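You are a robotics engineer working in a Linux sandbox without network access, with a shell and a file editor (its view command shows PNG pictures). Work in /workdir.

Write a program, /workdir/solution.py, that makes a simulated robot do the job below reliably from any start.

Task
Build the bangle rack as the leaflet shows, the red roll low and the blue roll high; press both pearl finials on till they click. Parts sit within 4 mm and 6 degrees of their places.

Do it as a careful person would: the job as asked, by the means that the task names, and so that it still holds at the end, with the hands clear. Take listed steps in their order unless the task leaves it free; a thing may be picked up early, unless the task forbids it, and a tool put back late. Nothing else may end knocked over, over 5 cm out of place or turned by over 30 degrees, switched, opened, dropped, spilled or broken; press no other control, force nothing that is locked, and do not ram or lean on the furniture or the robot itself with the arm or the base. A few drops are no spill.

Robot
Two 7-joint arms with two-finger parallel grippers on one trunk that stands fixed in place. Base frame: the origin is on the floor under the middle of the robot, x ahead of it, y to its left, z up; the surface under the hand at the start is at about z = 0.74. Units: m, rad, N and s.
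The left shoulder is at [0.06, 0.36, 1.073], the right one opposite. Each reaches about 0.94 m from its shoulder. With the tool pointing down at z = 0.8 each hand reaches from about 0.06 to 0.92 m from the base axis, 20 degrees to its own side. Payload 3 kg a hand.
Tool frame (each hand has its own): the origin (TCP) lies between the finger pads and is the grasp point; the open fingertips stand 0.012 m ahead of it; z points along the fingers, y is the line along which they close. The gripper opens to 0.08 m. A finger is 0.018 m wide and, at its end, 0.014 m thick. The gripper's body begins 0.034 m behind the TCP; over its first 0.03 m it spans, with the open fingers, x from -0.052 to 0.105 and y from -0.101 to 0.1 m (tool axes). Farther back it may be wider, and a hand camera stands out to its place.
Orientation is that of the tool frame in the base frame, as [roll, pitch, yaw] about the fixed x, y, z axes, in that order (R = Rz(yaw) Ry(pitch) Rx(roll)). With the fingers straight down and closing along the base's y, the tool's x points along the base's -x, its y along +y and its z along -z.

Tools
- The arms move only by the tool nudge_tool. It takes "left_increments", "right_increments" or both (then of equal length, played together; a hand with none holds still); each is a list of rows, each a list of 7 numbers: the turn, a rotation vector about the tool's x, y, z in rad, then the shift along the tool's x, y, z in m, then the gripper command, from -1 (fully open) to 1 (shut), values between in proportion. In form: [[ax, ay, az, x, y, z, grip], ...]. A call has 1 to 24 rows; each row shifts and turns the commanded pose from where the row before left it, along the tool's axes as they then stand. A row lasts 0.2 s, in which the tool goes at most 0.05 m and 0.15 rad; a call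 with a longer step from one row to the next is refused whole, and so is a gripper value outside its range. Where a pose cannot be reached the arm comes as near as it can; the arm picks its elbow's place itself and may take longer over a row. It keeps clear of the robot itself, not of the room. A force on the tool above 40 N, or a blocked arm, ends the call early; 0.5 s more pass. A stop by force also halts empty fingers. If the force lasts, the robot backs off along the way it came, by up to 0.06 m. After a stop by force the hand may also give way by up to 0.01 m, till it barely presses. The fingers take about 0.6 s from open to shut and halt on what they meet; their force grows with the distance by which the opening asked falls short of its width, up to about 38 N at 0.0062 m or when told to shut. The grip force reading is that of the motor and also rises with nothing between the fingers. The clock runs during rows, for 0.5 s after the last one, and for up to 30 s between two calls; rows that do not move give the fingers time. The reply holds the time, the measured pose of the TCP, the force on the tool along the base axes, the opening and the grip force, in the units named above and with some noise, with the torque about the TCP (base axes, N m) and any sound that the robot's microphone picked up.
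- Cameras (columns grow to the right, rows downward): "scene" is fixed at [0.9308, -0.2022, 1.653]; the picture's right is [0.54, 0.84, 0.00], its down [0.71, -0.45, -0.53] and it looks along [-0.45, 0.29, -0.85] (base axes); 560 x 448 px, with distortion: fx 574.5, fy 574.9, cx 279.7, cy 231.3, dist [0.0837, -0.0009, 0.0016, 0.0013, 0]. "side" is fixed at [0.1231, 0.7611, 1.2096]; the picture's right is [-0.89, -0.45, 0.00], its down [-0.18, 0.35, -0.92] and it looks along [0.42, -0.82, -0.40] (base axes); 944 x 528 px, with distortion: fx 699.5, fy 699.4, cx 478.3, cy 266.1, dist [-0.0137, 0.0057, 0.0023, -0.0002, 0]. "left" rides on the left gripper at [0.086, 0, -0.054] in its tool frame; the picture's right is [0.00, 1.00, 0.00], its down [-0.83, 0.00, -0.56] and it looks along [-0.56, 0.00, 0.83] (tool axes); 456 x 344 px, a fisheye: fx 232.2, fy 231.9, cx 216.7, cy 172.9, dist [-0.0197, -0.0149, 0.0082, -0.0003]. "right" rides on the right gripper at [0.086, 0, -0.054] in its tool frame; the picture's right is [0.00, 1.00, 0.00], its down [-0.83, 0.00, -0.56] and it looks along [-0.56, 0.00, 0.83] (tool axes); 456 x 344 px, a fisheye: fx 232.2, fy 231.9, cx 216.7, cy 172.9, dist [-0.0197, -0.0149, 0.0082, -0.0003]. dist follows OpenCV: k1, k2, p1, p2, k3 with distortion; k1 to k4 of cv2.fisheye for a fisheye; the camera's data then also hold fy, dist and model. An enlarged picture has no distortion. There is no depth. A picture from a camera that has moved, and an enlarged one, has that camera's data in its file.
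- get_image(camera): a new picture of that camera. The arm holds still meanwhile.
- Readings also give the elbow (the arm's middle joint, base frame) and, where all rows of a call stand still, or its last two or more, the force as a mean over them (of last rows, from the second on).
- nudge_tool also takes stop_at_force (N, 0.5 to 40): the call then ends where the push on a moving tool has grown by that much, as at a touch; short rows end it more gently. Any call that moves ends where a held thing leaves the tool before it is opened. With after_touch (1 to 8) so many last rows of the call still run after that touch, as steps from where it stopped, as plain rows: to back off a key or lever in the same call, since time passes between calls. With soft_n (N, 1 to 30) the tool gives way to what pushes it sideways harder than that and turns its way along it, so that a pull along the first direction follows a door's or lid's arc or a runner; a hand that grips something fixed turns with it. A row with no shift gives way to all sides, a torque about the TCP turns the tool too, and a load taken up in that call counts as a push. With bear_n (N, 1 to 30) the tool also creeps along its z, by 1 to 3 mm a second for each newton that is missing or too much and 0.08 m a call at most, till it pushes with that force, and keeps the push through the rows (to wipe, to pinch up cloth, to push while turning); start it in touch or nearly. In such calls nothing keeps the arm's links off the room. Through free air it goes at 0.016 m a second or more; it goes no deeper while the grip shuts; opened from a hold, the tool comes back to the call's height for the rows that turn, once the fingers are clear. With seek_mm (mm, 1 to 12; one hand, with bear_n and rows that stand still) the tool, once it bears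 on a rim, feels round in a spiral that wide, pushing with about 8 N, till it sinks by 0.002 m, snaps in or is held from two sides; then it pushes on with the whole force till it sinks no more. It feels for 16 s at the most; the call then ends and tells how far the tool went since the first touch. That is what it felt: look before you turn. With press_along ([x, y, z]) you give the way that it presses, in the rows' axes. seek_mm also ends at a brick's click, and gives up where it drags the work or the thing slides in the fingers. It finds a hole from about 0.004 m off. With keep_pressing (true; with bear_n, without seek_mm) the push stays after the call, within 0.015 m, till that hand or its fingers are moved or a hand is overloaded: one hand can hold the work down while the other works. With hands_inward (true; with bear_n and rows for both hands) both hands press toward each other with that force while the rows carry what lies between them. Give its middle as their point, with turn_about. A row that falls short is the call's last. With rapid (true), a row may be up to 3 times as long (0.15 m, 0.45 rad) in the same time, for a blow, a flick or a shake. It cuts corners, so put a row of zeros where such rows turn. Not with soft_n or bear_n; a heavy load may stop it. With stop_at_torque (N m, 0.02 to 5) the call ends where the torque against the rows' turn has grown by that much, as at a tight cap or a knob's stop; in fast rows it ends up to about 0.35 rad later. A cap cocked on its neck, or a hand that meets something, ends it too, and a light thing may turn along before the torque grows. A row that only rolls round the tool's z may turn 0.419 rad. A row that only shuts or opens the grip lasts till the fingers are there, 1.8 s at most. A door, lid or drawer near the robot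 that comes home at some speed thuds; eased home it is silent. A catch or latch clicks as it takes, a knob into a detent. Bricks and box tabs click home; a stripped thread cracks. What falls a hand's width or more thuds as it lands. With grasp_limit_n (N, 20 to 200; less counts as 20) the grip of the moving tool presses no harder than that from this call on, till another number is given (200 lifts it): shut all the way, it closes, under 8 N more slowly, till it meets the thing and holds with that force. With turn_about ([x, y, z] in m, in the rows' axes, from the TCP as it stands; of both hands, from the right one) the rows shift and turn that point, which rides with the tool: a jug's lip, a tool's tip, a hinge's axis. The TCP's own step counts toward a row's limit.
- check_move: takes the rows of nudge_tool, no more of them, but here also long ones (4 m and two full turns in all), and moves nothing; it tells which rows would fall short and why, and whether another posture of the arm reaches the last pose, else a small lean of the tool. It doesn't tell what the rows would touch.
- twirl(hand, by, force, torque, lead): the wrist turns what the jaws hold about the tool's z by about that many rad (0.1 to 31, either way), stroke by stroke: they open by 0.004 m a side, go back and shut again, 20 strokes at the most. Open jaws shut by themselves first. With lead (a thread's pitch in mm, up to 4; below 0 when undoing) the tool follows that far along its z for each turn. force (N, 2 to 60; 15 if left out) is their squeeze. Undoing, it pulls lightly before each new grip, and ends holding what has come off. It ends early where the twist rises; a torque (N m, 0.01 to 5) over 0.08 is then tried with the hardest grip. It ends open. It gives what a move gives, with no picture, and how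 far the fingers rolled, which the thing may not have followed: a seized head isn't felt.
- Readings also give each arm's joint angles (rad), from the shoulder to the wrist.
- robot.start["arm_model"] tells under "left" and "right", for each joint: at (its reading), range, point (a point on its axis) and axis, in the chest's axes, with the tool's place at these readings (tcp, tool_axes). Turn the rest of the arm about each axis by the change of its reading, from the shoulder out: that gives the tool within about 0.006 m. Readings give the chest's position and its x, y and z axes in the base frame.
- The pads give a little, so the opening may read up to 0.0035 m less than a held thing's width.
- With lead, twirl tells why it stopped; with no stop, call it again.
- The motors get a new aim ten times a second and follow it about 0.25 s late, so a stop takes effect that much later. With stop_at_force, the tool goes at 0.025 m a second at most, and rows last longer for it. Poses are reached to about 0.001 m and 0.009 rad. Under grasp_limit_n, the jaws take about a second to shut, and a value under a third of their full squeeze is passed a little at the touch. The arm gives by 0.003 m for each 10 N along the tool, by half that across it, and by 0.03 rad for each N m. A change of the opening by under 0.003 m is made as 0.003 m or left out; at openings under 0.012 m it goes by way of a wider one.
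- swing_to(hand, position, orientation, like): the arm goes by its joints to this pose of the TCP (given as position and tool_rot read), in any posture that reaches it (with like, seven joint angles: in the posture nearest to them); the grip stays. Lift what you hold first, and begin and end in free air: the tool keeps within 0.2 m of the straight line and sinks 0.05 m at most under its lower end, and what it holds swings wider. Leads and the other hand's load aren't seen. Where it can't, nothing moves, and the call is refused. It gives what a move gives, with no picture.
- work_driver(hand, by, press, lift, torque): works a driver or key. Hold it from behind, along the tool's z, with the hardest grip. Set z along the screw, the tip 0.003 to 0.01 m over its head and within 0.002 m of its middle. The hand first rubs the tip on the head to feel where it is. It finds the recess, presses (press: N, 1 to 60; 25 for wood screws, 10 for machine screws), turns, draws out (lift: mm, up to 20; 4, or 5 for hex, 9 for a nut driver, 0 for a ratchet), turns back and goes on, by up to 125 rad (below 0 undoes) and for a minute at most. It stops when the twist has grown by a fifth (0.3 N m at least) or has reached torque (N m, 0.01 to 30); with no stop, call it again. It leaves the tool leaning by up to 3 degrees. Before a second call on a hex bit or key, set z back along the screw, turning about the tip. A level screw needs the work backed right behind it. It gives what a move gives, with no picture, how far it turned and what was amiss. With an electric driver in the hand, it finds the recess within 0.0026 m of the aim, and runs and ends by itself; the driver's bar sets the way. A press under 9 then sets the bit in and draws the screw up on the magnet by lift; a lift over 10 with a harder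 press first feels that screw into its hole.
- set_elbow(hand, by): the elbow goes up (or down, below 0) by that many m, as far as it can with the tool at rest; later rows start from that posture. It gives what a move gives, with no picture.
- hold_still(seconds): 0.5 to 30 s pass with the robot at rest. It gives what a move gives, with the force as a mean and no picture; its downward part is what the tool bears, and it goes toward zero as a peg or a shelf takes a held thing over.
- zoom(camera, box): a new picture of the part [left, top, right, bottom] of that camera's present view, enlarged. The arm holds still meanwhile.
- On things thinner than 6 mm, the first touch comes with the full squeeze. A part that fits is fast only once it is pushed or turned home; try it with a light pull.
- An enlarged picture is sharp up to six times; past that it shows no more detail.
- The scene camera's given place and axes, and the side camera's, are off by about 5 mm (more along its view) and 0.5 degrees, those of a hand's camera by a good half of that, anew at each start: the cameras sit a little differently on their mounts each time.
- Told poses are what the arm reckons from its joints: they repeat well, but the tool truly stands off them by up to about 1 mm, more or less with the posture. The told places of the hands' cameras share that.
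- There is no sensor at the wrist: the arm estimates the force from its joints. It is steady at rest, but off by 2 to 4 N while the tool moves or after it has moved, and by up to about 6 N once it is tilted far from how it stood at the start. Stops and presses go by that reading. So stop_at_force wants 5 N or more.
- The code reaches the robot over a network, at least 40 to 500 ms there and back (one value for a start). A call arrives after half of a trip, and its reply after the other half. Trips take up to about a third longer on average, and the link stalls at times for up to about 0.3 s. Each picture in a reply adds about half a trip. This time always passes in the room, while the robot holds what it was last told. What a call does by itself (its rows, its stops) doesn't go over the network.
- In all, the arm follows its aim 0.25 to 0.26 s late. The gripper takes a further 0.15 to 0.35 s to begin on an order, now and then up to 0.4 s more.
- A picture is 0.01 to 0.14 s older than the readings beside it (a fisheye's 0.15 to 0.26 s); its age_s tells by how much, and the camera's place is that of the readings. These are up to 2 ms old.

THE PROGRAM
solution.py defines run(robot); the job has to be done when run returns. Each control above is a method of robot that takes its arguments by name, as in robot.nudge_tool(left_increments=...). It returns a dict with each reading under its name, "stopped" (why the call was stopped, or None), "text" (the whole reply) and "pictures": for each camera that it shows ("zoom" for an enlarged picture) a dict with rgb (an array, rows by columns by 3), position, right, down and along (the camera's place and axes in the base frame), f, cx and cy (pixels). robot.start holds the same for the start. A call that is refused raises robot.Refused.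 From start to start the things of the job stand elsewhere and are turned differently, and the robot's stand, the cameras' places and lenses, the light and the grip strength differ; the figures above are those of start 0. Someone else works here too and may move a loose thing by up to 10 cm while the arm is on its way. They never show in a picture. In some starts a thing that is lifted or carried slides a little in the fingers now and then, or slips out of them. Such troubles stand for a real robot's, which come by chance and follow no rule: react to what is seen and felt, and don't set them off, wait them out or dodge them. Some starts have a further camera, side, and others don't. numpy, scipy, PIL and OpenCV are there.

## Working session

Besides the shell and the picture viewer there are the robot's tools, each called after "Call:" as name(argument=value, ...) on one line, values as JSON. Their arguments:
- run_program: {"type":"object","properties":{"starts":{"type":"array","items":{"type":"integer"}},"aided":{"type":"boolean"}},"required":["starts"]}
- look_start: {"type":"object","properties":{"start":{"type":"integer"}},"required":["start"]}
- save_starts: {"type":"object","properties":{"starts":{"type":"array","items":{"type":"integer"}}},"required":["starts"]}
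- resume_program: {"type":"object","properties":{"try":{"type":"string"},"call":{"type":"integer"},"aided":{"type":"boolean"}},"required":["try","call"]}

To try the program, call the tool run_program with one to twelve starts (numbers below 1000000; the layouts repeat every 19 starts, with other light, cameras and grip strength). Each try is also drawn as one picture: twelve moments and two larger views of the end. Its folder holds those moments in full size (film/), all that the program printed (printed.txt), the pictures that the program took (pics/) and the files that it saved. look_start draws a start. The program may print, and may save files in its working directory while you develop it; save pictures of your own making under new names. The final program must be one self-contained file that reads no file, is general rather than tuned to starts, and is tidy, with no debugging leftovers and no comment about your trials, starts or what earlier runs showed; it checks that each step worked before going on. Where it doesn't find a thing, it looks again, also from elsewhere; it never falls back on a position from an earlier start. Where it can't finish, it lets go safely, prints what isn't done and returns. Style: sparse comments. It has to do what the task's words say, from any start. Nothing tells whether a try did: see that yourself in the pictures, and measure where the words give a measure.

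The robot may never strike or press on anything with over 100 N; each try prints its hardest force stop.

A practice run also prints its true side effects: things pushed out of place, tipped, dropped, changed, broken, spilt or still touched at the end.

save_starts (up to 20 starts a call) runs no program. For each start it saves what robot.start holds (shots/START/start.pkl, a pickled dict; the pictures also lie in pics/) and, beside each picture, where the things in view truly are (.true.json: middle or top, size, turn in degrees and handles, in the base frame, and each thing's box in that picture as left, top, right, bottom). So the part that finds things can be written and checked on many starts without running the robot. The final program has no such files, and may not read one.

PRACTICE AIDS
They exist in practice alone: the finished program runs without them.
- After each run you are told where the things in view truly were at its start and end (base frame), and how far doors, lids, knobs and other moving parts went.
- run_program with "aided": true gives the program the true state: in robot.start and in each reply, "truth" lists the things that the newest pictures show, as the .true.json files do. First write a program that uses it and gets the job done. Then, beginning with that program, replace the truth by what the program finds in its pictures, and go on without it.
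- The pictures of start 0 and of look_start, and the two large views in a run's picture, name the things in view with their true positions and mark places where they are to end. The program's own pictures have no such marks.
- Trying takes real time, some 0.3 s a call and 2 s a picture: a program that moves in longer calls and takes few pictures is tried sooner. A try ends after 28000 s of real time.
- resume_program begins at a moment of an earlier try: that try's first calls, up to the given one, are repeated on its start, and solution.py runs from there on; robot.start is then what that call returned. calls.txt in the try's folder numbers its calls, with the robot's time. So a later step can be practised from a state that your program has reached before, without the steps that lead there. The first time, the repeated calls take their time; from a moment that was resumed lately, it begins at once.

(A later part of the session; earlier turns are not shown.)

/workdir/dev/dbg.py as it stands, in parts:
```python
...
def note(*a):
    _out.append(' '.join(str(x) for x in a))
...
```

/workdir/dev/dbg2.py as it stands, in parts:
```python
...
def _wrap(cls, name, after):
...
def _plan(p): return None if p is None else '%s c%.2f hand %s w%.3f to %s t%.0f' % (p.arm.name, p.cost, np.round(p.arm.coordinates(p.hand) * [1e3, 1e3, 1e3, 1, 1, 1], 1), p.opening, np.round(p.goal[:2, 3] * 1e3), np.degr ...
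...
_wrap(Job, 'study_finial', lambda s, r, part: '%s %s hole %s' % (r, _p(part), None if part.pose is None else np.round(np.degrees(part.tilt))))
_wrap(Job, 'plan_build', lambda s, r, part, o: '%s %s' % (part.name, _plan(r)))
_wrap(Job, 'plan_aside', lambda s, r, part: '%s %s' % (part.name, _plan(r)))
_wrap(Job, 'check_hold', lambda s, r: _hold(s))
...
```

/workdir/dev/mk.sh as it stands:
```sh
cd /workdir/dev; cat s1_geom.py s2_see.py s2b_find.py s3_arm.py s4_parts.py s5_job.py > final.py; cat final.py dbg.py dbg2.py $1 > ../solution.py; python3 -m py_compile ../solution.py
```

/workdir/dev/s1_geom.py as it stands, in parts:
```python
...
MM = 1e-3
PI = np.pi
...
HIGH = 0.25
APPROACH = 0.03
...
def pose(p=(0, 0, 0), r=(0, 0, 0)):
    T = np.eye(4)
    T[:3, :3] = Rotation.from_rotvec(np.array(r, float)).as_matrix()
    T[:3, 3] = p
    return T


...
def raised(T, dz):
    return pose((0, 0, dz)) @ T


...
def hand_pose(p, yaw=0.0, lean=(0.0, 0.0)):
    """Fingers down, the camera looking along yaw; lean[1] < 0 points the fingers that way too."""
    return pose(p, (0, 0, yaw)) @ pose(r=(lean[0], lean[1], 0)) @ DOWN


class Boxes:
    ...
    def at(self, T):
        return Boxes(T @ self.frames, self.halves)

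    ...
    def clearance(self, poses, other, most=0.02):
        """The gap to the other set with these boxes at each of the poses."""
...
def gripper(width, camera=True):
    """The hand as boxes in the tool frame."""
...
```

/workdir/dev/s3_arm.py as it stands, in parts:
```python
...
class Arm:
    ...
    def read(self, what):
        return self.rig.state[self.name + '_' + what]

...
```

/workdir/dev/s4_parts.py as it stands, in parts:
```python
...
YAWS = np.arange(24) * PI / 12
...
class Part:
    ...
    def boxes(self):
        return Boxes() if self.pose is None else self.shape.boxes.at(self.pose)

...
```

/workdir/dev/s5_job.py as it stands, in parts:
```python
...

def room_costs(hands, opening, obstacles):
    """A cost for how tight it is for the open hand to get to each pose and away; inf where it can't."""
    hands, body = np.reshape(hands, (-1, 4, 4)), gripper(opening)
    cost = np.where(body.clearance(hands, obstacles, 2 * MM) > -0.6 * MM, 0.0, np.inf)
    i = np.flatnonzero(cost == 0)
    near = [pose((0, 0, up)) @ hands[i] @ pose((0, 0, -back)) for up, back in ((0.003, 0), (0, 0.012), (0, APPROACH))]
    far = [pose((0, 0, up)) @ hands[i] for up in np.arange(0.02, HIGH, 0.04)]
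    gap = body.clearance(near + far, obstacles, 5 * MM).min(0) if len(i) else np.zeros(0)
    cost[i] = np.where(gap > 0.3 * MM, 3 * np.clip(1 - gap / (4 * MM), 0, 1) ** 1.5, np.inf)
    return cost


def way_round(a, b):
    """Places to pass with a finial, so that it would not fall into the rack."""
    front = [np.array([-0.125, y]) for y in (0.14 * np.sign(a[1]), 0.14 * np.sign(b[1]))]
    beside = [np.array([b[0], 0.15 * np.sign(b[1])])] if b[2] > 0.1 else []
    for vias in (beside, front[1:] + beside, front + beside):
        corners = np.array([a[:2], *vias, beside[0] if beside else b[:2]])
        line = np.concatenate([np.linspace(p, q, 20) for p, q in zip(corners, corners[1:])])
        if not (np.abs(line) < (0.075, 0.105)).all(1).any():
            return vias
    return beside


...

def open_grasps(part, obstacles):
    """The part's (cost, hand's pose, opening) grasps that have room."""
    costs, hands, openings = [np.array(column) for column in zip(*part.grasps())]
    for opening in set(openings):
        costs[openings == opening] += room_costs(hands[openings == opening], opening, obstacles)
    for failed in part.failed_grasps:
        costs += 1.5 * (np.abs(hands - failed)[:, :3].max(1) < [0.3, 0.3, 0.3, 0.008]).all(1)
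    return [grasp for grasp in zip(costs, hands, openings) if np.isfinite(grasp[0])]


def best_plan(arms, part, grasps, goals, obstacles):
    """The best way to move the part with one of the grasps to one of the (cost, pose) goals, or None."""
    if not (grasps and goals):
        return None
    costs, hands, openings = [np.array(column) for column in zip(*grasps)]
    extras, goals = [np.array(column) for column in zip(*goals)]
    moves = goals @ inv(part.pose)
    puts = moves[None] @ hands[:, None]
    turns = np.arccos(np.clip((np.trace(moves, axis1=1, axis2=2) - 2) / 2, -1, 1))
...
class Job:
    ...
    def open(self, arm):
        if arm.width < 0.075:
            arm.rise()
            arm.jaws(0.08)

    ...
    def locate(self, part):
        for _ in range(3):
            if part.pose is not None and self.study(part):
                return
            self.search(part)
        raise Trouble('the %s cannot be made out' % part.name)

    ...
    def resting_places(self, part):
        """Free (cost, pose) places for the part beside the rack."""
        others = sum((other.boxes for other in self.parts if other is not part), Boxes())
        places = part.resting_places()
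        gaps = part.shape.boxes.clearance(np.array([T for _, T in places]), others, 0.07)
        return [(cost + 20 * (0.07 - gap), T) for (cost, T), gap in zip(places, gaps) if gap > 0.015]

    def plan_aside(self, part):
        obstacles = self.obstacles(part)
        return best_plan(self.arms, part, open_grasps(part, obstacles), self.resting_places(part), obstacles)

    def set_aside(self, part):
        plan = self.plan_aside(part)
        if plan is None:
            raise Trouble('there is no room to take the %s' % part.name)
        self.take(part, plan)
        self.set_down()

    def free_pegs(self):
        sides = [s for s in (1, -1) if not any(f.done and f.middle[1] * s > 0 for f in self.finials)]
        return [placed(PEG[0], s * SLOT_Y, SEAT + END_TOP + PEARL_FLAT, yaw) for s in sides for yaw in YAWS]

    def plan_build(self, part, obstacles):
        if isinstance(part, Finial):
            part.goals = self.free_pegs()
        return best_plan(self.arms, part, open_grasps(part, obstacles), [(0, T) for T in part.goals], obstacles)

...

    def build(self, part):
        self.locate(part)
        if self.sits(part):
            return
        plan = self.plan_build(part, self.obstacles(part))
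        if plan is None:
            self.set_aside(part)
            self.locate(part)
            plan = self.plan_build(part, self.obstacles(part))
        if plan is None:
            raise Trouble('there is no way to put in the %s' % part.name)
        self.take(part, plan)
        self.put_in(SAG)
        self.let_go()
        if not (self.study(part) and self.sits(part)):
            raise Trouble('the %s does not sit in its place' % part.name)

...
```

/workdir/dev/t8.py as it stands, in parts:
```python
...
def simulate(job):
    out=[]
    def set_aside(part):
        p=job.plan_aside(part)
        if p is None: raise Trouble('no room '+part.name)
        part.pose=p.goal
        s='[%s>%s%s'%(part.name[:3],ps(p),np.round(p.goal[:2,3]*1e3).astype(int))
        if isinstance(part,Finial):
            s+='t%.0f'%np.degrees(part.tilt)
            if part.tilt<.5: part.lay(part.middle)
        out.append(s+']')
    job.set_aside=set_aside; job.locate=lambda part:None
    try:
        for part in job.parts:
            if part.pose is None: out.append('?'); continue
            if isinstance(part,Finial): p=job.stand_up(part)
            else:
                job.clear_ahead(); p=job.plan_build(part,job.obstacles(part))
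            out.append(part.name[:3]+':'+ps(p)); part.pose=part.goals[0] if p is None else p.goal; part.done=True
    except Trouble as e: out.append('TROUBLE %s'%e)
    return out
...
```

```bash
cd /workdir/dev; cat > ed.py <<'E'
def sub(f,a,b,n=1):
    s=open(f).read(); assert s.count(a)>=1,(f,a); open(f,'w').write(s.replace(a,b) if n==0 else s.replace(a,b,n))
def between(f,a,b,new):
    s=open(f).read(); i=s.index(a); j=s.index(b,i) if b else len(s); open(f,'w').write(s[:i]+new+s[j:])
E
python3 - <<'E'
from ed import *
between('s5_job.py','def room_costs','def way_round','''def way_out(hands):
    """Poses on the hand's way to and from these: back along the fingers, and straight up."""
    near = [raised(hands, up) @ pose((0, 0, -back)) for up, back in ((0.003, 0), (0, 0.012), (0, APPROACH))]
    return near + [raised(hands, up) for up in np.arange(0.02, HIGH, 0.04)]


def room_costs(hands, opening, obstacles):
    """A cost for how tight it is for the open hand to get to each pose and away; inf where it can't."""
    body = gripper(opening)
    cost = np.where(body.clearance(hands, obstacles, 2 * MM) > -0.6 * MM, 0.0, np.inf)
    i = np.flatnonzero(cost == 0)
    gap = body.clearance(way_out(hands[i]), obstacles, 5 * MM).min(0)
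    cost[i] = np.where(gap > 0.3 * MM, 3 * np.clip(1 - gap / (4 * MM), 0, 1) ** 1.5, np.inf)
    return cost


def tight_grasps(middle, obstacles, opening=0.024):
    """Grasps on a finial in a narrow place: for each yaw, the one with the most room that a random search finds."""
    random, span = np.random.default_rng(1), np.array([PI / 24, 0.2, 0.75, 5 * MM, 2.5 * MM])
    grasps = []
    for yaw in YAWS:
        best = np.zeros(5)
        for spread in (1, 0.5, 0.25, 0.1):
            tries = np.clip(best + spread * span * random.uniform(-1, 1, (50, 5)), -span, span)
            tries[0] = best
            hands = np.array([hand_pose(middle, yaw + t[0], t[1:3]) @ pose((t[3], 0, t[4] - 7.5 * MM)) for t in tries])
            gaps = gripper(opening).clearance([hands] + way_out(hands)[1:7:2], obstacles, 3 * MM).min(0)
            costs = 0.5 + np.abs(tries) @ [0, 3, 1, 150, 0] - 100 * tries[:, 4]
            k = np.argmin(costs - 1500 * gaps)
            best = tries[k]
        grasps.append((costs[k], hands[k], opening))
    return grasps


''')
between('s5_job.py','def open_grasps','def best_plan','''def open_grasps(part, grasps, obstacles):
    """Those of the (cost, hand's pose, opening) grasps that have room."""
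    costs, hands, openings = [np.array(column) for column in zip(*grasps)]
    for opening in set(openings):
        costs[openings == opening] += room_costs(hands[openings == opening], opening, obstacles)
    for failed in part.failed_grasps:
        costs += 1.5 * (np.abs(hands - failed)[:, :3].max(1) < [0.3, 0.3, 0.3, 0.008]).all(1)
    return [grasp for grasp in zip(costs, hands, openings) if np.isfinite(grasp[0])]


''')
between('s5_job.py','    def plan_aside','    def set_aside','''    def plan(self, part, goals, obstacles):
        grasps = open_grasps(part, part.grasps(), obstacles)
        plan = best_plan(self.arms, part, grasps, goals, obstacles)
        if isinstance(part, Finial) and (plan is None or plan.cost > 2.5 and part.tilt < 0.3):
            grasps += open_grasps(part, tight_grasps(part.middle, obstacles), obstacles)
            plan = best_plan(self.arms, part, grasps, goals, obstacles)
        return plan

    def plan_aside(self, part, built=()):
        """The plan to move the part to a free place, now or once some more parts are built in."""
        obstacles = sum((other.shape.boxes.at(other.goals[0]) for other in built), self.obstacles(part, *built))
        return self.plan(part, self.resting_places(part), obstacles)

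''')
between('s5_job.py','    def plan_build','    def build(','''    def plan_build(self, part):
        if isinstance(part, Finial):
            part.goals = self.free_pegs()
        return self.plan(part, [(0, T) for T in part.goals], self.obstacles(part))

    def clear_ahead(self):
        """Moves loose parts out of places where the growing rack would shut them in."""
        for part in self.rolls + self.finials:
            steps = [other for other in self.parts[:min(self.parts.index(part), 5)] if not other.done]
            if part.done or part.pose is None or not steps:
                continue

            def cost_after(count):
                plan = self.plan_aside(part, steps[:count])
                return plan.cost if plan else np.inf

            now = cost_after(0)
            if now + 1 < cost_after(len(steps)) and all(now < cost_after(n) + 0.5 for n in range(1, len(steps))):
                self.locate(part)
                self.set_aside(part)
                self.locate(part)

''')
sub('s5_job.py','self.plan_build(part, self.obstacles(part))','self.plan_build(part)',0)
sub('t8.py','job.plan_build(part,job.obstacles(part))','job.plan_build(part)')
sub('dbg2.py',"lambda s, r, part, o: '%s %s' % (part.name, _plan(r))","lambda s, r, part: '%s %s' % (part.name, _plan(r))")
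sub('dbg2.py',"_wrap(Job, 'plan_aside', lambda s, r, part: '%s %s' % (part.name, _plan(r)))","_take = Job.take\ndef _take2(self, part, plan):\n    note('#%d take %s %s' % (self.rig.robot.n, part.name, _plan(plan))); return _take(self, part, plan)\nJob.take = _take2\n_wrap(Job, 'clear_ahead', lambda s, r: '')")
sub('dbg2.py',"_wrap(Job, 'plan_build', lambda s, r, part: '%s %s' % (part.name, _plan(r)))\n","")
E
(timeout 570 python3 t8.py 0 1 2 3 4 5 6 7 8 > o1.txt &  timeout 570 python3 t8.py 16 17 12 18 9 10 11 13 14 15 > o2.txt; wait); cat o1.txt o2.txt
```

```text
0 lef:L0.1 rig:R0.7 tie:R0.6 red:L1.0 blu:R0.6 fin:R2.3 fin:L0.6 22.1
1 lef:L0.1 rig:R0.7 tie:R0.6 red:L1.1 blu:R0.8 fin:L0.2 [fin>L1.2[-60 190]t11] fin:L0.8 16.5
2 lef:L0.1 rig:R0.7 tie:L0.7 red:L1.1 blu:R0.8 [fin>L7.9[-30 350]t78] [fin>L1.3[-30 350]t21] fin:L0.7 fin:R0.6 12.5
3 lef:L0.1 rig:R0.8 tie:L0.6 red:L1.0 blu:R0.9 fin:L0.4 fin:R0.4 10.9
4 lef:L0.1 rig:R0.6 tie:R0.8 red:L1.1 blu:R0.6 fin:R1.1 fin:R1.3 53.7
5 [fin>R0.7[ -95 -225]t0] lef:L0.1 rig:R0.7 tie:L0.7 red:L1.0 blu:R0.6 fin:L0.5 fin:R0.6 23.6
6 lef:L0.1 rig:R0.7 tie:R0.6 red:L0.9 blu:R0.3 fin:L0.6 [fin>R8.9[ -30 -350]t120] [fin>R6.2[ -30 -350]t78] [fin>R1.3[ -30 -350]t21] fin:R0.5 18.5
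7 lef:L0.1 rig:R0.7 tie:R0.7 red:L1.2 blu:R0.8 fin:R0.6 fin:R0.6 17.2
8 lef:L0.1 rig:R0.8 tie:R0.6 red:L1.2 blu:R0.5 fin:L0.3 fin:R0.2 10.9
16 lef:L0.1 rig:R0.7 tie:R0.6 red:L1.0 blu:R0.7 fin:L0.9 [fin>L3.6[ 20 235]t0] fin:L0.7 22.8
17 [fin>R0.6[  20 -235]t0] lef:L0.1 rig:R0.7 tie:L0.6 red:L1.2 blu:R0.7 [fin>L1.3[ 20 235]t0] fin:L0.2 fin:R0.2 17.8
12 [fin>L0.6[ 50 390]t0] lef:L0.1 rig:R0.6 tie:R0.8 red:L2.1 blu:R1.7 fin:L0.6 [fin>L7.3[-30 350]t78] [fin>L1.2[-30 350]t21] fin:L1.1 26.8
18 lef:L0.1 rig:R0.7 tie:R0.7 red:L1.2 blu:R0.7 fin:L0.5 [fin>L11.1[ 50 390]t143] [fin>L6.5[ 50 390]t78] [fin>L1.0[ 50 390]t11] fin:L0.9 18.4
9 lef:L0.1 rig:R0.7 tie:R0.6 red:L0.9 blu:R0.8 fin:R0.5 fin:R0.7 13.3
10 lef:L0.1 rig:R0.8 tie:L0.6 red:L0.7 blu:R0.7 fin:L0.5 fin:R0.4 14.7
11 lef:L0.1 rig:R0.7 tie:L0.7 red:L2.1 blu:R0.3 [fin>L8.1[-30 350]t120] [fin>L6.2[-30 350]t78] [fin>L1.2[-30 350]t21] fin:L0.7 fin:R0.5 19.5
13 lef:L0.1 rig:R0.8 tie:L0.6 red:L0.9 blu:R0.6 fin:R0.7 fin:R0.6 9.4
14 lef:L0.1 rig:R0.8 tie:L0.6 red:L1.0 blu:R0.6 fin:L0.4 fin:R0.6 12.0
15 lef:L0.1 rig:R0.8 tie:L0.6 red:L1.1 blu:R0.4 [fin>L6.3[ 50 390]t78] [fin>L1.0[ 50 390]t11] fin:L0.4 fin:R1.0 15.8
```

```bash
cd /workdir/dev; sh mk.sh
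```

```text
(no output)
```

Call:
run_program(starts=[2,16,11], aided=true)

```text
start 2: the program ran to its end; ended at 111 s after 71 calls; force stops 0; side effects: none; picture: runs/014_start2/film.png
truly, at the start (base frame, m): rack end middle [0.533, 0.14, 0.822], turned -90.0 degrees; rack end middle [0.523, -0.16, 0.822], turned 90.0 degrees; tie rail middle [0.378, -0.01, 0.766], turned -90.0 degrees; bangle roll middle [0.553, 0.396, 0.755], turned -16.0 degrees; bangle roll middle [0.377, -0.235, 0.767], turned 56.0 degrees; pearl finial middle [0.323, 0.052, 0.748], turned -142.0 degrees; pearl finial middle [0.513, -0.304, 0.748], turned 60.0 degrees; rack plinth middle [0.488, -0.01, 0.763], turned -90.0 degrees; grey work board middle [0.488, -0.01, 0.755], turned -90.0 degrees; bangle rack leaflet middle [0.801, -0.042, 0.873], turned -97.0 degrees
truly, at the end (base frame, m): rack end middle [0.533, 0.14, 0.822], turned -90.0 degrees; rack end middle [0.523, -0.16, 0.822], turned 90.0 degrees; tie rail middle [0.378, -0.01, 0.766], turned -90.0 degrees; bangle roll middle [0.553, 0.396, 0.755], turned -16.0 degrees; bangle roll middle [0.377, -0.235, 0.767], turned 56.0 degrees; pearl finial middle [0.323, 0.052, 0.748], turned -142.0 degrees; pearl finial middle [0.513, -0.304, 0.748], turned 60.0 degrees
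stopped: the right hand does not reach its aim | not done: left end, right end, tie rail, red roll, blue roll, finial,

start 16: the program ran to its end; ended at 728 s after 474 calls; force stops 0; side effects: none; picture: runs/014_start16/film.png
truly, at the start (base frame, m): rack end middle [0.583, 0.19, 0.822], turned -90.0 degrees; rack end middle [0.573, -0.11, 0.822], turned 90.0 degrees; tie rail middle [0.428, 0.04, 0.766], turned -90.0 degrees; bangle roll middle [0.568, 0.267, 0.771], turned -169.0 degrees; bangle roll middle [0.466, -0.229, 0.767], turned 160.0 degrees; pearl finial middle [0.546, 0.331, 0.748], turned -104.0 degrees; pearl finial middle [0.605, 0.164, 0.76], turned -94.0 degrees; rack plinth middle [0.538, 0.04, 0.763], turned -90.0 degrees; grey work board middle [0.538, 0.04, 0.755], turned -90.0 degrees; bangle rack leaflet middle [0.84, 0.095, 0.873], turned -93.0 degrees
truly, at the end (base frame, m): rack end middle [0.542, 0.115, 0.826], turned -90.0 degrees; rack end middle [0.542, -0.035, 0.826], turned -90.0 degrees; tie rail middle [0.537, 0.04, 0.855], turned -90.0 degrees; bangle roll middle [0.495, 0.039, 0.839], turned 90.0 degrees; bangle roll middle [0.579, 0.04, 0.879], turned 90.0 degrees; pearl finial middle [0.597, -0.035, 0.897], turned -45.0 degrees; pearl finial middle [0.597, 0.115, 0.897], turned -110.0 degrees
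the rack is built

start 11: the program ran to its end; ended at 117 s after 82 calls; force stops 0; side effects: none; picture: runs/014_start11/film.png
truly, at the start (base frame, m): rack end middle [0.533, 0.14, 0.822], turned -90.0 degrees; rack end middle [0.523, -0.16, 0.822], turned 90.0 degrees; tie rail middle [0.378, -0.01, 0.766], turned -90.0 degrees; bangle roll middle [0.555, 0.171, 0.767], turned 0.0 degrees; bangle roll middle [0.607, -0.02, 0.767], turned 87.0 degrees; pearl finial middle [0.491, 0.296, 0.748], turned 59.0 degrees; pearl finial middle [0.431, -0.184, 0.76], turned -152.0 degrees; rack plinth middle [0.488, -0.01, 0.763], turned -90.0 degrees; grey work board middle [0.488, -0.01, 0.755], turned -90.0 degrees; bangle rack leaflet middle [0.801, 0.027, 0.873], turned -84.0 degrees
truly, at the end (base frame, m): rack end middle [0.533, 0.14, 0.822], turned -90.0 degrees; rack end middle [0.523, -0.16, 0.822], turned 90.0 degrees; tie rail middle [0.378, -0.01, 0.766], turned -90.0 degrees; bangle roll middle [0.556, 0.171, 0.767], turned 0.0 degrees; bangle roll middle [0.607, -0.02, 0.767], turned 87.0 degrees; pearl finial middle [0.491, 0.296, 0.748], turned 59.0 degrees; pearl finial middle [0.431, -0.184, 0.76], turned -152.0 degrees
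stopped: the left hand does not reach its aim | not done: left end, right end, tie rail, red roll, blue roll, finial,
```

```bash
cd /workdir; cut -c1-200 runs/014_start2/notes.txt | grep -v "clear_ahead\| spot "
```

```text
#23 t36 touch True tool [ 0.  -0.2 34.3] F [0.5 1.2 0.9]
#25 t40 calibrate left sh 0.90 board [ 0.1 -0.1  0.8] [-1.  1.  1.]
#53 t82 touch True tool [-0.2 -0.2 35. ] F [ 1.  -0.3  2. ]
#55 t85 calibrate right sh 0.93 board [-0.1  0.2  0.7] [-1. -1.  0.]
   #65 nudge_tool ['right hand out of reach, approached as far as the arm can: row 17 (row 17: the arm would meet the other arm; short by 0.017 m and 0.052 rad)']
   #67 nudge_tool ['right hand out of reach, approached as far as the arm can: row 1 (row 1: the arm would meet the other arm; short by 0.031 m and 0.087 rad)']
   #69 nudge_tool ['right hand out of reach, approached as far as the arm can: row 1 (row 1: the arm would meet the other arm; short by 0.031 m and 0.087 rad)']
>> stopped: the right hand does not reach its aim
>> not done: left end, right end, tie rail, red roll, blue roll, finial, finial
```

```bash
cd /workdir; cut -c1-220 runs/014_start11/notes.txt | grep -v "clear_ahead"|tail -14; sed -n 60,71p runs/014_start2/calls.txt | cut -c1-200; cut -c1-200 runs/014_start16/notes.txt | grep -v "clear_ahead\| spot "
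```

```text
#56 t78 calibrate right sh 0.94 board [-1.   0.2 -0.4] [-3.  4. -1.]
#64 t87 spot True left end L16 sh 0.38 est [ 44.9 149.5  69.7] err [-0.1 -0.5 -0.3] yaw -90.0 tilt 0
#64 t87 spot True right end L16 sh 0.85 est [  34.9 -151.2   69.9] err [-0.1 -1.2 -0.1] yaw 90.0 tilt 0
#64 t87 spot True tie rail L16 sh 0.88 est [-111.    -1.    13.6] err [-1.  -1.  -0.4] yaw -90.0 tilt 0
#64 t87 spot True red roll L16 sh 0.80 est [ 67.9 179.2  11. ] err [-0.1 -1.8 -4. ] yaw 0.0 tilt 117
#64 t87 spot True blue roll L16 sh 0.81 est [119.5 -10.8  13. ] err [ 0.5 -0.8 -2. ] yaw 87.0 tilt 29
      hole n2 tilt 144 dark 4.000 h 9.9 miss 0.4
#73 t102 study_finial True finial L18 sh 1.00 est [  2.6 306.2  -2.1] err [-0.4  0.2  1.9] yaw 59.0 tilt 143 hole 143.0
#73 t102 spot True finial L18 sh 1.00 est [  2.6 306.2  -2.1] err [-0.4  0.2  1.9] yaw 59.0 tilt 143
   #76 nudge_tool ['left hand out of reach, approached as far as the arm can: row 20 (row 20: the arm would meet the other arm; short by 0.009 m and 0.052 rad)']
   #78 nudge_tool ['left hand out of reach, approached as far as the arm can: row 1 (row 1: the arm would meet the other arm; short by 0.017 m and 0.122 rad)']
   #80 nudge_tool ['left hand out of reach, approached as far as the arm can: row 1 (row 1: the arm would meet the other arm; short by 0.017 m and 0.122 rad)']
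>> stopped: the left hand does not reach its aim
>> not done: left end, right end, tie rail, red roll, blue roll, finial, finial
60 91.4 s get_image
61 93.5 s swing_to
62 94.7 s hold_still
63 95.0 s get_image
64 102.4 s nudge_tool
65 103.6 s hold_still
66 104.5 s nudge_tool
67 105.7 s hold_still
68 106.6 s nudge_tool
69 107.9 s hold_still
70 110.6 s swing_to
#23 t33 touch True tool [ 0.  -0.3 34.9] F [-0.3 -2.6  0. ]
#25 t36 calibrate left sh 0.98 board [-0.2 -0.7  1.1] [-4. -2. -1.]
#53 t77 touch True tool [ 0.2 -0.1 34.8] F [-0.3 -0.6  0. ]
#55 t80 calibrate right sh 0.94 board [-0.2  0.1  0.1] [ 1. -1.  1.]
      hole n2 tilt 105 dark 0.000 h 7.4 miss 0.1
#72 t104 study_finial True finial L18 sh 1.00 est [ 67.  124.    7.4] err [ 0.   0.  -0.6] yaw -94.0 tilt 0 hole 0.0
      hole n2 tilt 100 dark 0.000 h 8.7 miss 0.6
      hole n3 tilt 100 dark 0.000 h 8.6 miss 0.7
      hole n4 tilt 91 dark 0.000 h 8.6 miss 0.7
      hole n5 tilt 91 dark 0.000 h 8.6 miss 0.7
#97 t145 study_finial True finial L23 sh 1.00 est [  8.4 290.8  -3.4] err [ 0.4 -0.2  0.6] yaw -104.0 tilt 0 hole 0.0
#105 t158 study True left end L25 sh 0.84 est [ 45.4 149.5  71.6] err [ 0.4 -0.5  1.6] yaw -90.0 tilt 0 off 84.9
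#105 take left end left c0.11 hand [ 64.3 149.6 112.1   0.   -0.   -0. ] w0.030 to [ 0. 75.] t0
#117 t175 check_hold left end L27 sh 0.79 est [ 53.1 150.   74.5] err [-0.9 -0.   3.5] yaw -90.0 tilt 0 tool [ 64.4 149.8 141.8] F [-1.  -1.2 -0.1] w 0.0070 grip [ 15.   -0.5 138. ]
#120 t178 check_hold left end L28 sh 0.93 est [  6.6  75.8 110.5] err [-0.4 -0.2  1.5] yaw -90.0 tilt 1 tool [ 17.1  75.5 179.6] F [-0.6 -1.9  0.6] w 0.0070 grip [ 13.7  -0.5 139.9]
#121 t178 seen_goal L29 sh 0.98 shift [ 0.1  0.2 -0.2]
#124 t184 touch True tool [ 15.3  74.8 145.7] F [-0.4 -1.   0.9]
#126 t186 check_hold left end L30 sh 0.92 est [ 4.9 75.  74.8] err [-0.1  0.  -0.2] yaw -90.0 tilt 0 tool [ 15.3  74.8 145.7] F [-0.2 -1.1  0.6] w 0.0070 grip [ 14.5  -0.4 141.4]
#139 t205 study True left end L32 sh 0.75 est [ 5.3 75.4 75.5] err [0.3 0.4 1.5] yaw -90.0 tilt 0 off 1.6
>> done: left end
#149 t221 study True right end L34 sh 0.82 est [  35.3 -150.1   71.1] err [ 0.3 -0.1  1.1] yaw 90.0 tilt 0 off 180.5
#149 take right end right c0.68 hand [  16.2 -150.2  111.6    3.1   -0.     0. ] w0.030 to [  0. -75.] t0
#162 t242 check_hold right end L36 sh 0.89 est [  35.  -149.6  100.1] err [-1.   0.4  0.1] yaw 90.0 tilt 0 tool [  16.8 -149.7  141.9] F [ 1.1 -0.5 -2.1] w 0.0077 grip [ 22.5  -0.5 112.3]
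#166 t250 check_hold right end L37 sh 0.93 est [  3.7 -75.3 112.5] err [-0.3 -0.3  0.5] yaw -90.0 tilt 0 tool [ 23.  -75.1 153.6] F [1.7 0.5 0.1] w 0.0077 grip [ 23.   -0.3 111.8]
#167 t250 seen_goal L38 sh 0.98 shift [-0.5 -0.1 -0.3]
#170 t256 touch True tool [ 24.7 -74.2 116.1] F [ 0.4 -1.2  2.4]
#172 t258 check_hold right end L39 sh 0.95 est [  5.3 -74.5  75.2] err [ 0.3 -0.5  0.2] yaw -90.0 tilt 0 tool [ 24.8 -74.2 116.1] F [ 0.3 -1.4  2.3] w 0.0077 grip [ 22.9  -0.3 111.7]
#185 t275 study True right end L41 sh 0.88 est [  5.1 -74.4  74.9] err [0.1 0.6 0.9] yaw -90.0 tilt 0 off 1.1
>> done: right end
#195 t294 study True tie rail L43 sh 0.72 est [-111.3    0.4   14.2] err [-1.3  0.4  0.2] yaw -90.0 tilt 0 off 143.6
#195 take tie rail left c0.64 hand [-111.1   12.4   16.2   -1.6   -0.1    0. ] w0.020 to [0. 0.] t0
#208 t311 check_hold tie rail L45 sh 0.96 est [-110.9    0.4   45.3] err [0.1 0.4 1.3] yaw -90.0 tilt 5 tool [-111.    12.5   45.6] F [ 2.1 -1.6 -0.6] w 0.0036 grip [-12.2   0.   14.3]
#211 t316 check_hold tie rail L46 sh 0.95 est [  0.2  -0.1 151.4] err [ 0.2 -0.1  1.4] yaw -90.0 tilt 1 tool [  0.   11.9 151.5] F [ 0.7  0.4 -0.4] w 0.0036 grip [-12.    0.1  13.9]
#212 t316 seen_goal L47 sh 0.81 shift [-1.  -0.   0.1]
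#215 t322 touch True tool [ -0.5  12.  104.1] F [ 2.3  0.  -0.5]
#217 t323 check_hold tie rail L48 sh 0.99 est [ -0.4   0.1 103.6] err [0.6 0.1 0.6] yaw -90.0 tilt 0 tool [ -0.5  12.  104.1] F [ 2.1  0.  -0.4] w 0.0036 grip [-11.9   0.   14.5]
#227 t339 study True tie rail L50 sh 0.83 est [ -0.4  -0.5 103.9] err [ 0.6 -0.5  0.9] yaw -90.0 tilt 0 off 1.4
>> done: tie rail
#236 t356 study True red roll L52 sh 0.67 est [ 28.9 227.1  20.8] err [-0.1  0.1  1.8] yaw -169.0 tilt 2 off 308.2
#236 take red roll left c1.05 hand [ 28.9 227.   19.8   0.2   0.    0. ] w0.050 to [-42.   0.] t30
#248 t373 check_hold red roll L54 sh 0.83 est [ 28.8 227.5  49.2] err [-0.2 -0.5  0.2] yaw -169.0 tilt 1 tool [ 29.1 227.4  48.5] F [ 1.2 -1.1  0.4] w 0.0274 grip [ 0.3  0.1 -0.7]
#252 t381 check_hold red roll L55 sh 0.86 est [-41.9   0.1 129.5] err [ 0.1  0.1 -0.5] yaw 91.0 tilt 30 tool [-41.7  -0.5 128.9] F [-3.4 -1.5 -1.1] w 0.0274 grip [ 0.6  0.1 -0.6]
#253 t381 seen_goal L56 sh 0.93 shift [-1.5  0.2 -0. ]
#256 t387 touch True tool [-42.9  -1.2  85.9] F [-2.3 -1.6 -0.7]
#258 t388 check_hold red roll L57 sh 0.86 est [-43.   -0.4  86.4] err [ 0.  -0.4 -0.6] yaw 90.0 tilt 30 tool [-42.9  -1.1  86. ] F [-2.6 -1.1 -0.2] w 0.0274 grip [ 0.7  0.1 -0.4]
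#270 t404 study True red roll L59 sh 0.73 est [-43.   -0.5  88.3] err [ 0.  -0.5  1.3] yaw 90.0 tilt 34 off 1.8
>> done: red roll
      hole n2 tilt 102 dark 0.000 h 9.0 miss 0.0
      hole n3 tilt 102 dark 0.000 h 8.6 miss 0.4
      hole n4 tilt 102 dark 0.000 h 8.2 miss 0.5
#287 t434 study_finial True finial L63 sh 1.00 est [ 66.3 124.    8.2] err [0.3 0.  0.2] yaw -94.0 tilt 0 hole 0.0
#287 take finial left c4.37 hand [ 65.7 122.   18.7  -1.6   0.   -0.3] w0.024 to [-60. 190.] t0
#299 t451 check_hold finial L65 sh 1.00 est [ 66.3 124.6  39.2] err [0.3 0.6 0.2] yaw -94.0 tilt 6 tool [ 65.8 122.9  49.1] F [-1.2 -0.4  0.7] w 0.0163 grip [4.5 0.  9. ]
#302 t455 check_hold finial L66 sh 1.00 est [-60.7 189.9  17. ] err [ 0.3 -0.1  0. ] yaw -94.0 tilt 6 tool [-61.2 188.7  27.1] F [ 0.  -0.4  0.7] w 0.0163 grip [4.  0.1 9.4]
#303 t457 touch True tool [-59.8 188.6  18.6] F [0.3 0.  0.6]
      hole n2 tilt 70 dark 0.000 h 9.2 miss 0.2
      hole n3 tilt 70 dark 0.000 h 8.6 miss 0.4
      hole n4 tilt 59 dark 0.000 h 8.7 miss 0.6
      hole n5 tilt 57 dark 0.000 h 8.7 miss 0.7
#330 t501 study_finial True finial L71 sh 1.00 est [-61.4 189.5   8.7] err [ 0.6 -0.5  0.7] yaw -94.0 tilt 0 hole 0.0
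#340 t520 study True blue roll L73 sh 0.93 est [ -73.  -269.2   15.5] err [ 0.  -0.2  0.5] yaw 160.0 tilt 11 off 400.6
#340 take blue roll right c0.73 hand [ -73.  -269.2   14.5    2.8    0.    -0. ] w0.050 to [42.  0.] t0
#352 t541 check_hold blue roll L75 sh 0.84 est [ -72.  -268.9   45.3] err [1.  0.1 0.3] yaw 160.0 tilt 11 tool [ -71.4 -269.3   44.4] F [ 0.7 -2.4 -1.3] w 0.0271 grip [-0.7 -0.1 -1. ]
#355 t547 check_hold blue roll L76 sh 0.89 est [ 42.1   0.6 167. ] err [ 1.1 -0.4 -0. ] yaw 90.0 tilt 12 tool [ 41.9  -0.1 169.1] F [ 1.7 -1.6  0.7] w 0.0271 grip [-0.7 -0.2  2.2]
#356 t547 seen_goal L77 sh 0.83 shift [-0.8 -0.3  0.1]
#359 t554 touch True tool [ 41.2  -0.5 129.4] F [ 0.8 -0.4  2.8]
#361 t555 check_hold blue roll L78 sh 0.97 est [ 41.2  -0.6 126.5] err [ 0.2 -0.6 -0.5] yaw 90.0 tilt 11 tool [ 41.1  -1.3 129.4] F [ 1.8 -0.1  1.6] w 0.0271 grip [-0.7 -0.1  2.9]
#371 t571 study True blue roll L80 sh 0.88 est [ 41.1   0.7 127.4] err [ 0.1 -0.3  0.4] yaw 90.0 tilt 11 off 1.2
>> done: blue roll
      hole n2 tilt 70 dark 0.000 h 8.9 miss 0.3
      hole n3 tilt 70 dark 0.000 h 8.6 miss 0.4
      hole n4 tilt 59 dark 0.000 h 8.6 miss 0.5
      hole n5 tilt 57 dark 0.000 h 8.6 miss 0.6
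#395 t613 study_finial True finial L85 sh 1.00 est [-61.4 189.5   8.6] err [ 0.6 -0.5  0.6] yaw -94.0 tilt 0 hole 0.0
#395 take finial left c0.47 hand [-61.4 189.5  13.3  -2.4   0.    0. ] w0.034 to [60. 75.] t0
#407 t630 check_hold finial L87 sh 0.93 est [-60.8 188.7  38.9] err [ 0.2 -1.3 -0.1] yaw -95.0 tilt 3 tool [-60.6 189.2  43.5] F [-0.4 -0.6  0.2] w 0.0168 grip [-0.4  0.2  4.6]
#410 t635 check_hold finial L88 sh 1.00 est [ 61.   75.1 166.4] err [ 1.  -0.9  0.4] yaw -110.0 tilt 3 tool [ 60.7  75.2 170.6] F [ 0.7 -0.7 -1. ] w 0.0168 grip [0.2 0.2 4.2]
#411 t635 seen_goal L89 sh 0.83 shift [-1.2 -0.4  0.1]
#414 t640 touch True tool [ 59.9  74.3 150.2] F [1.4 0.2 2.6]
#416 t642 check_hold finial L90 sh 1.00 est [ 60.2  74.2 146.1] err [ 1.2 -0.8  0.1] yaw -110.0 tilt 3 tool [ 59.8  74.3 150.2] F [1.7 0.2 2.5] w 0.0168 grip [0.3 0.3 4.1]
   #417 nudge_tool ['heard: snap']
#417 t644 touch False tool [ 60.5  73.2 148.9] F [-1.9 -0.4 21.9]
>> done: finial
      hole n2 tilt 97 dark 0.000 h 8.9 miss 0.6
      hole n3 tilt 97 dark 0.000 h 8.7 miss 0.7
      hole n4 tilt 88 dark 0.000 h 8.9 miss 0.7
      hole n5 tilt 88 dark 0.000 h 8.9 miss 0.8
#447 t688 study_finial True finial L96 sh 1.00 est [  8.4 290.9  -3.1] err [ 0.4 -0.1  0.9] yaw -104.0 tilt 0 hole 0.0
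#447 take finial left c1.38 hand [  8.4 293.9   1.3  -1.6   0.    0. ] w0.034 to [ 60. -75.] t0
#457 t700 check_hold finial L98 sh 1.00 est [  7.7 290.9  26.3] err [ 0.7 -0.1  0.3] yaw -104.0 tilt 0 tool [  7.6 293.8  31.4] F [ 1.2 -2.2  0.7] w 0.0166 grip [-2.9  0.2  5. ]
#461 t711 check_hold finial L99 sh 1.00 est [ 61.  -75.  166.2] err [ 1.  -1.  -0.8] yaw -44.0 tilt 0 tool [ 57.6 -73.3 171.6] F [ 2.6  0.3 -0.3] w 0.0166 grip [-3.8  0.2  5.5]
#462 t711 seen_goal L100 sh 0.90 shift [-0.7 -0.7 -0.3]
#465 t716 touch True tool [ 56.3 -74.3 150.2] F [ 1.7 -2.   2.7]
#467 t717 check_hold finial L101 sh 1.00 est [ 58.1 -74.7 145.5] err [ 0.1 -0.7 -1.5] yaw -44.0 tilt 0 tool [ 55.4 -73.4 150.5] F [ 2.6 -1.9  2.5] w 0.0166 grip [-2.9  0.3  5. ]
   #468 nudge_tool ['heard: snap']
#468 t719 touch False tool [ 56.8 -75.  148.8] F [ 0.2 -0.8 19.6]
>> done: finial
>> the rack is built
```

```bash
cd /workdir; ls runs/014_start2/film runs/014_start11/film; python3 - <<'E'
import glob,cv2,numpy as np
ims=[cv2.imread(f) for r in ('2','11') for f in sorted(glob.glob(f'/workdir/runs/014_start{r}/film/*'))[9:12]]
ims=[cv2.resize(i,(420,336)) for i in ims]
cv2.imwrite('/workdir/dev/v.png',np.vstack([np.hstack(ims[:3]),np.hstack(ims[3:6])]))
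E
```

```text
runs/014_start11/film:
00_0s.png
01_6s.png
02_18s.png
03_28s.png
04_39s.png
05_50s.png
06_59s.png
07_72s.png
08_83s.png
09_96s.png
10_109s.png
11_117s.png

runs/014_start2/film:
00_0s.png
01_10s.png
02_19s.png
03_30s.png
04_42s.png
05_48s.png
06_64s.png
07_70s.png
08_82s.png
09_94s.png
10_102s.png
11_111s.png
```

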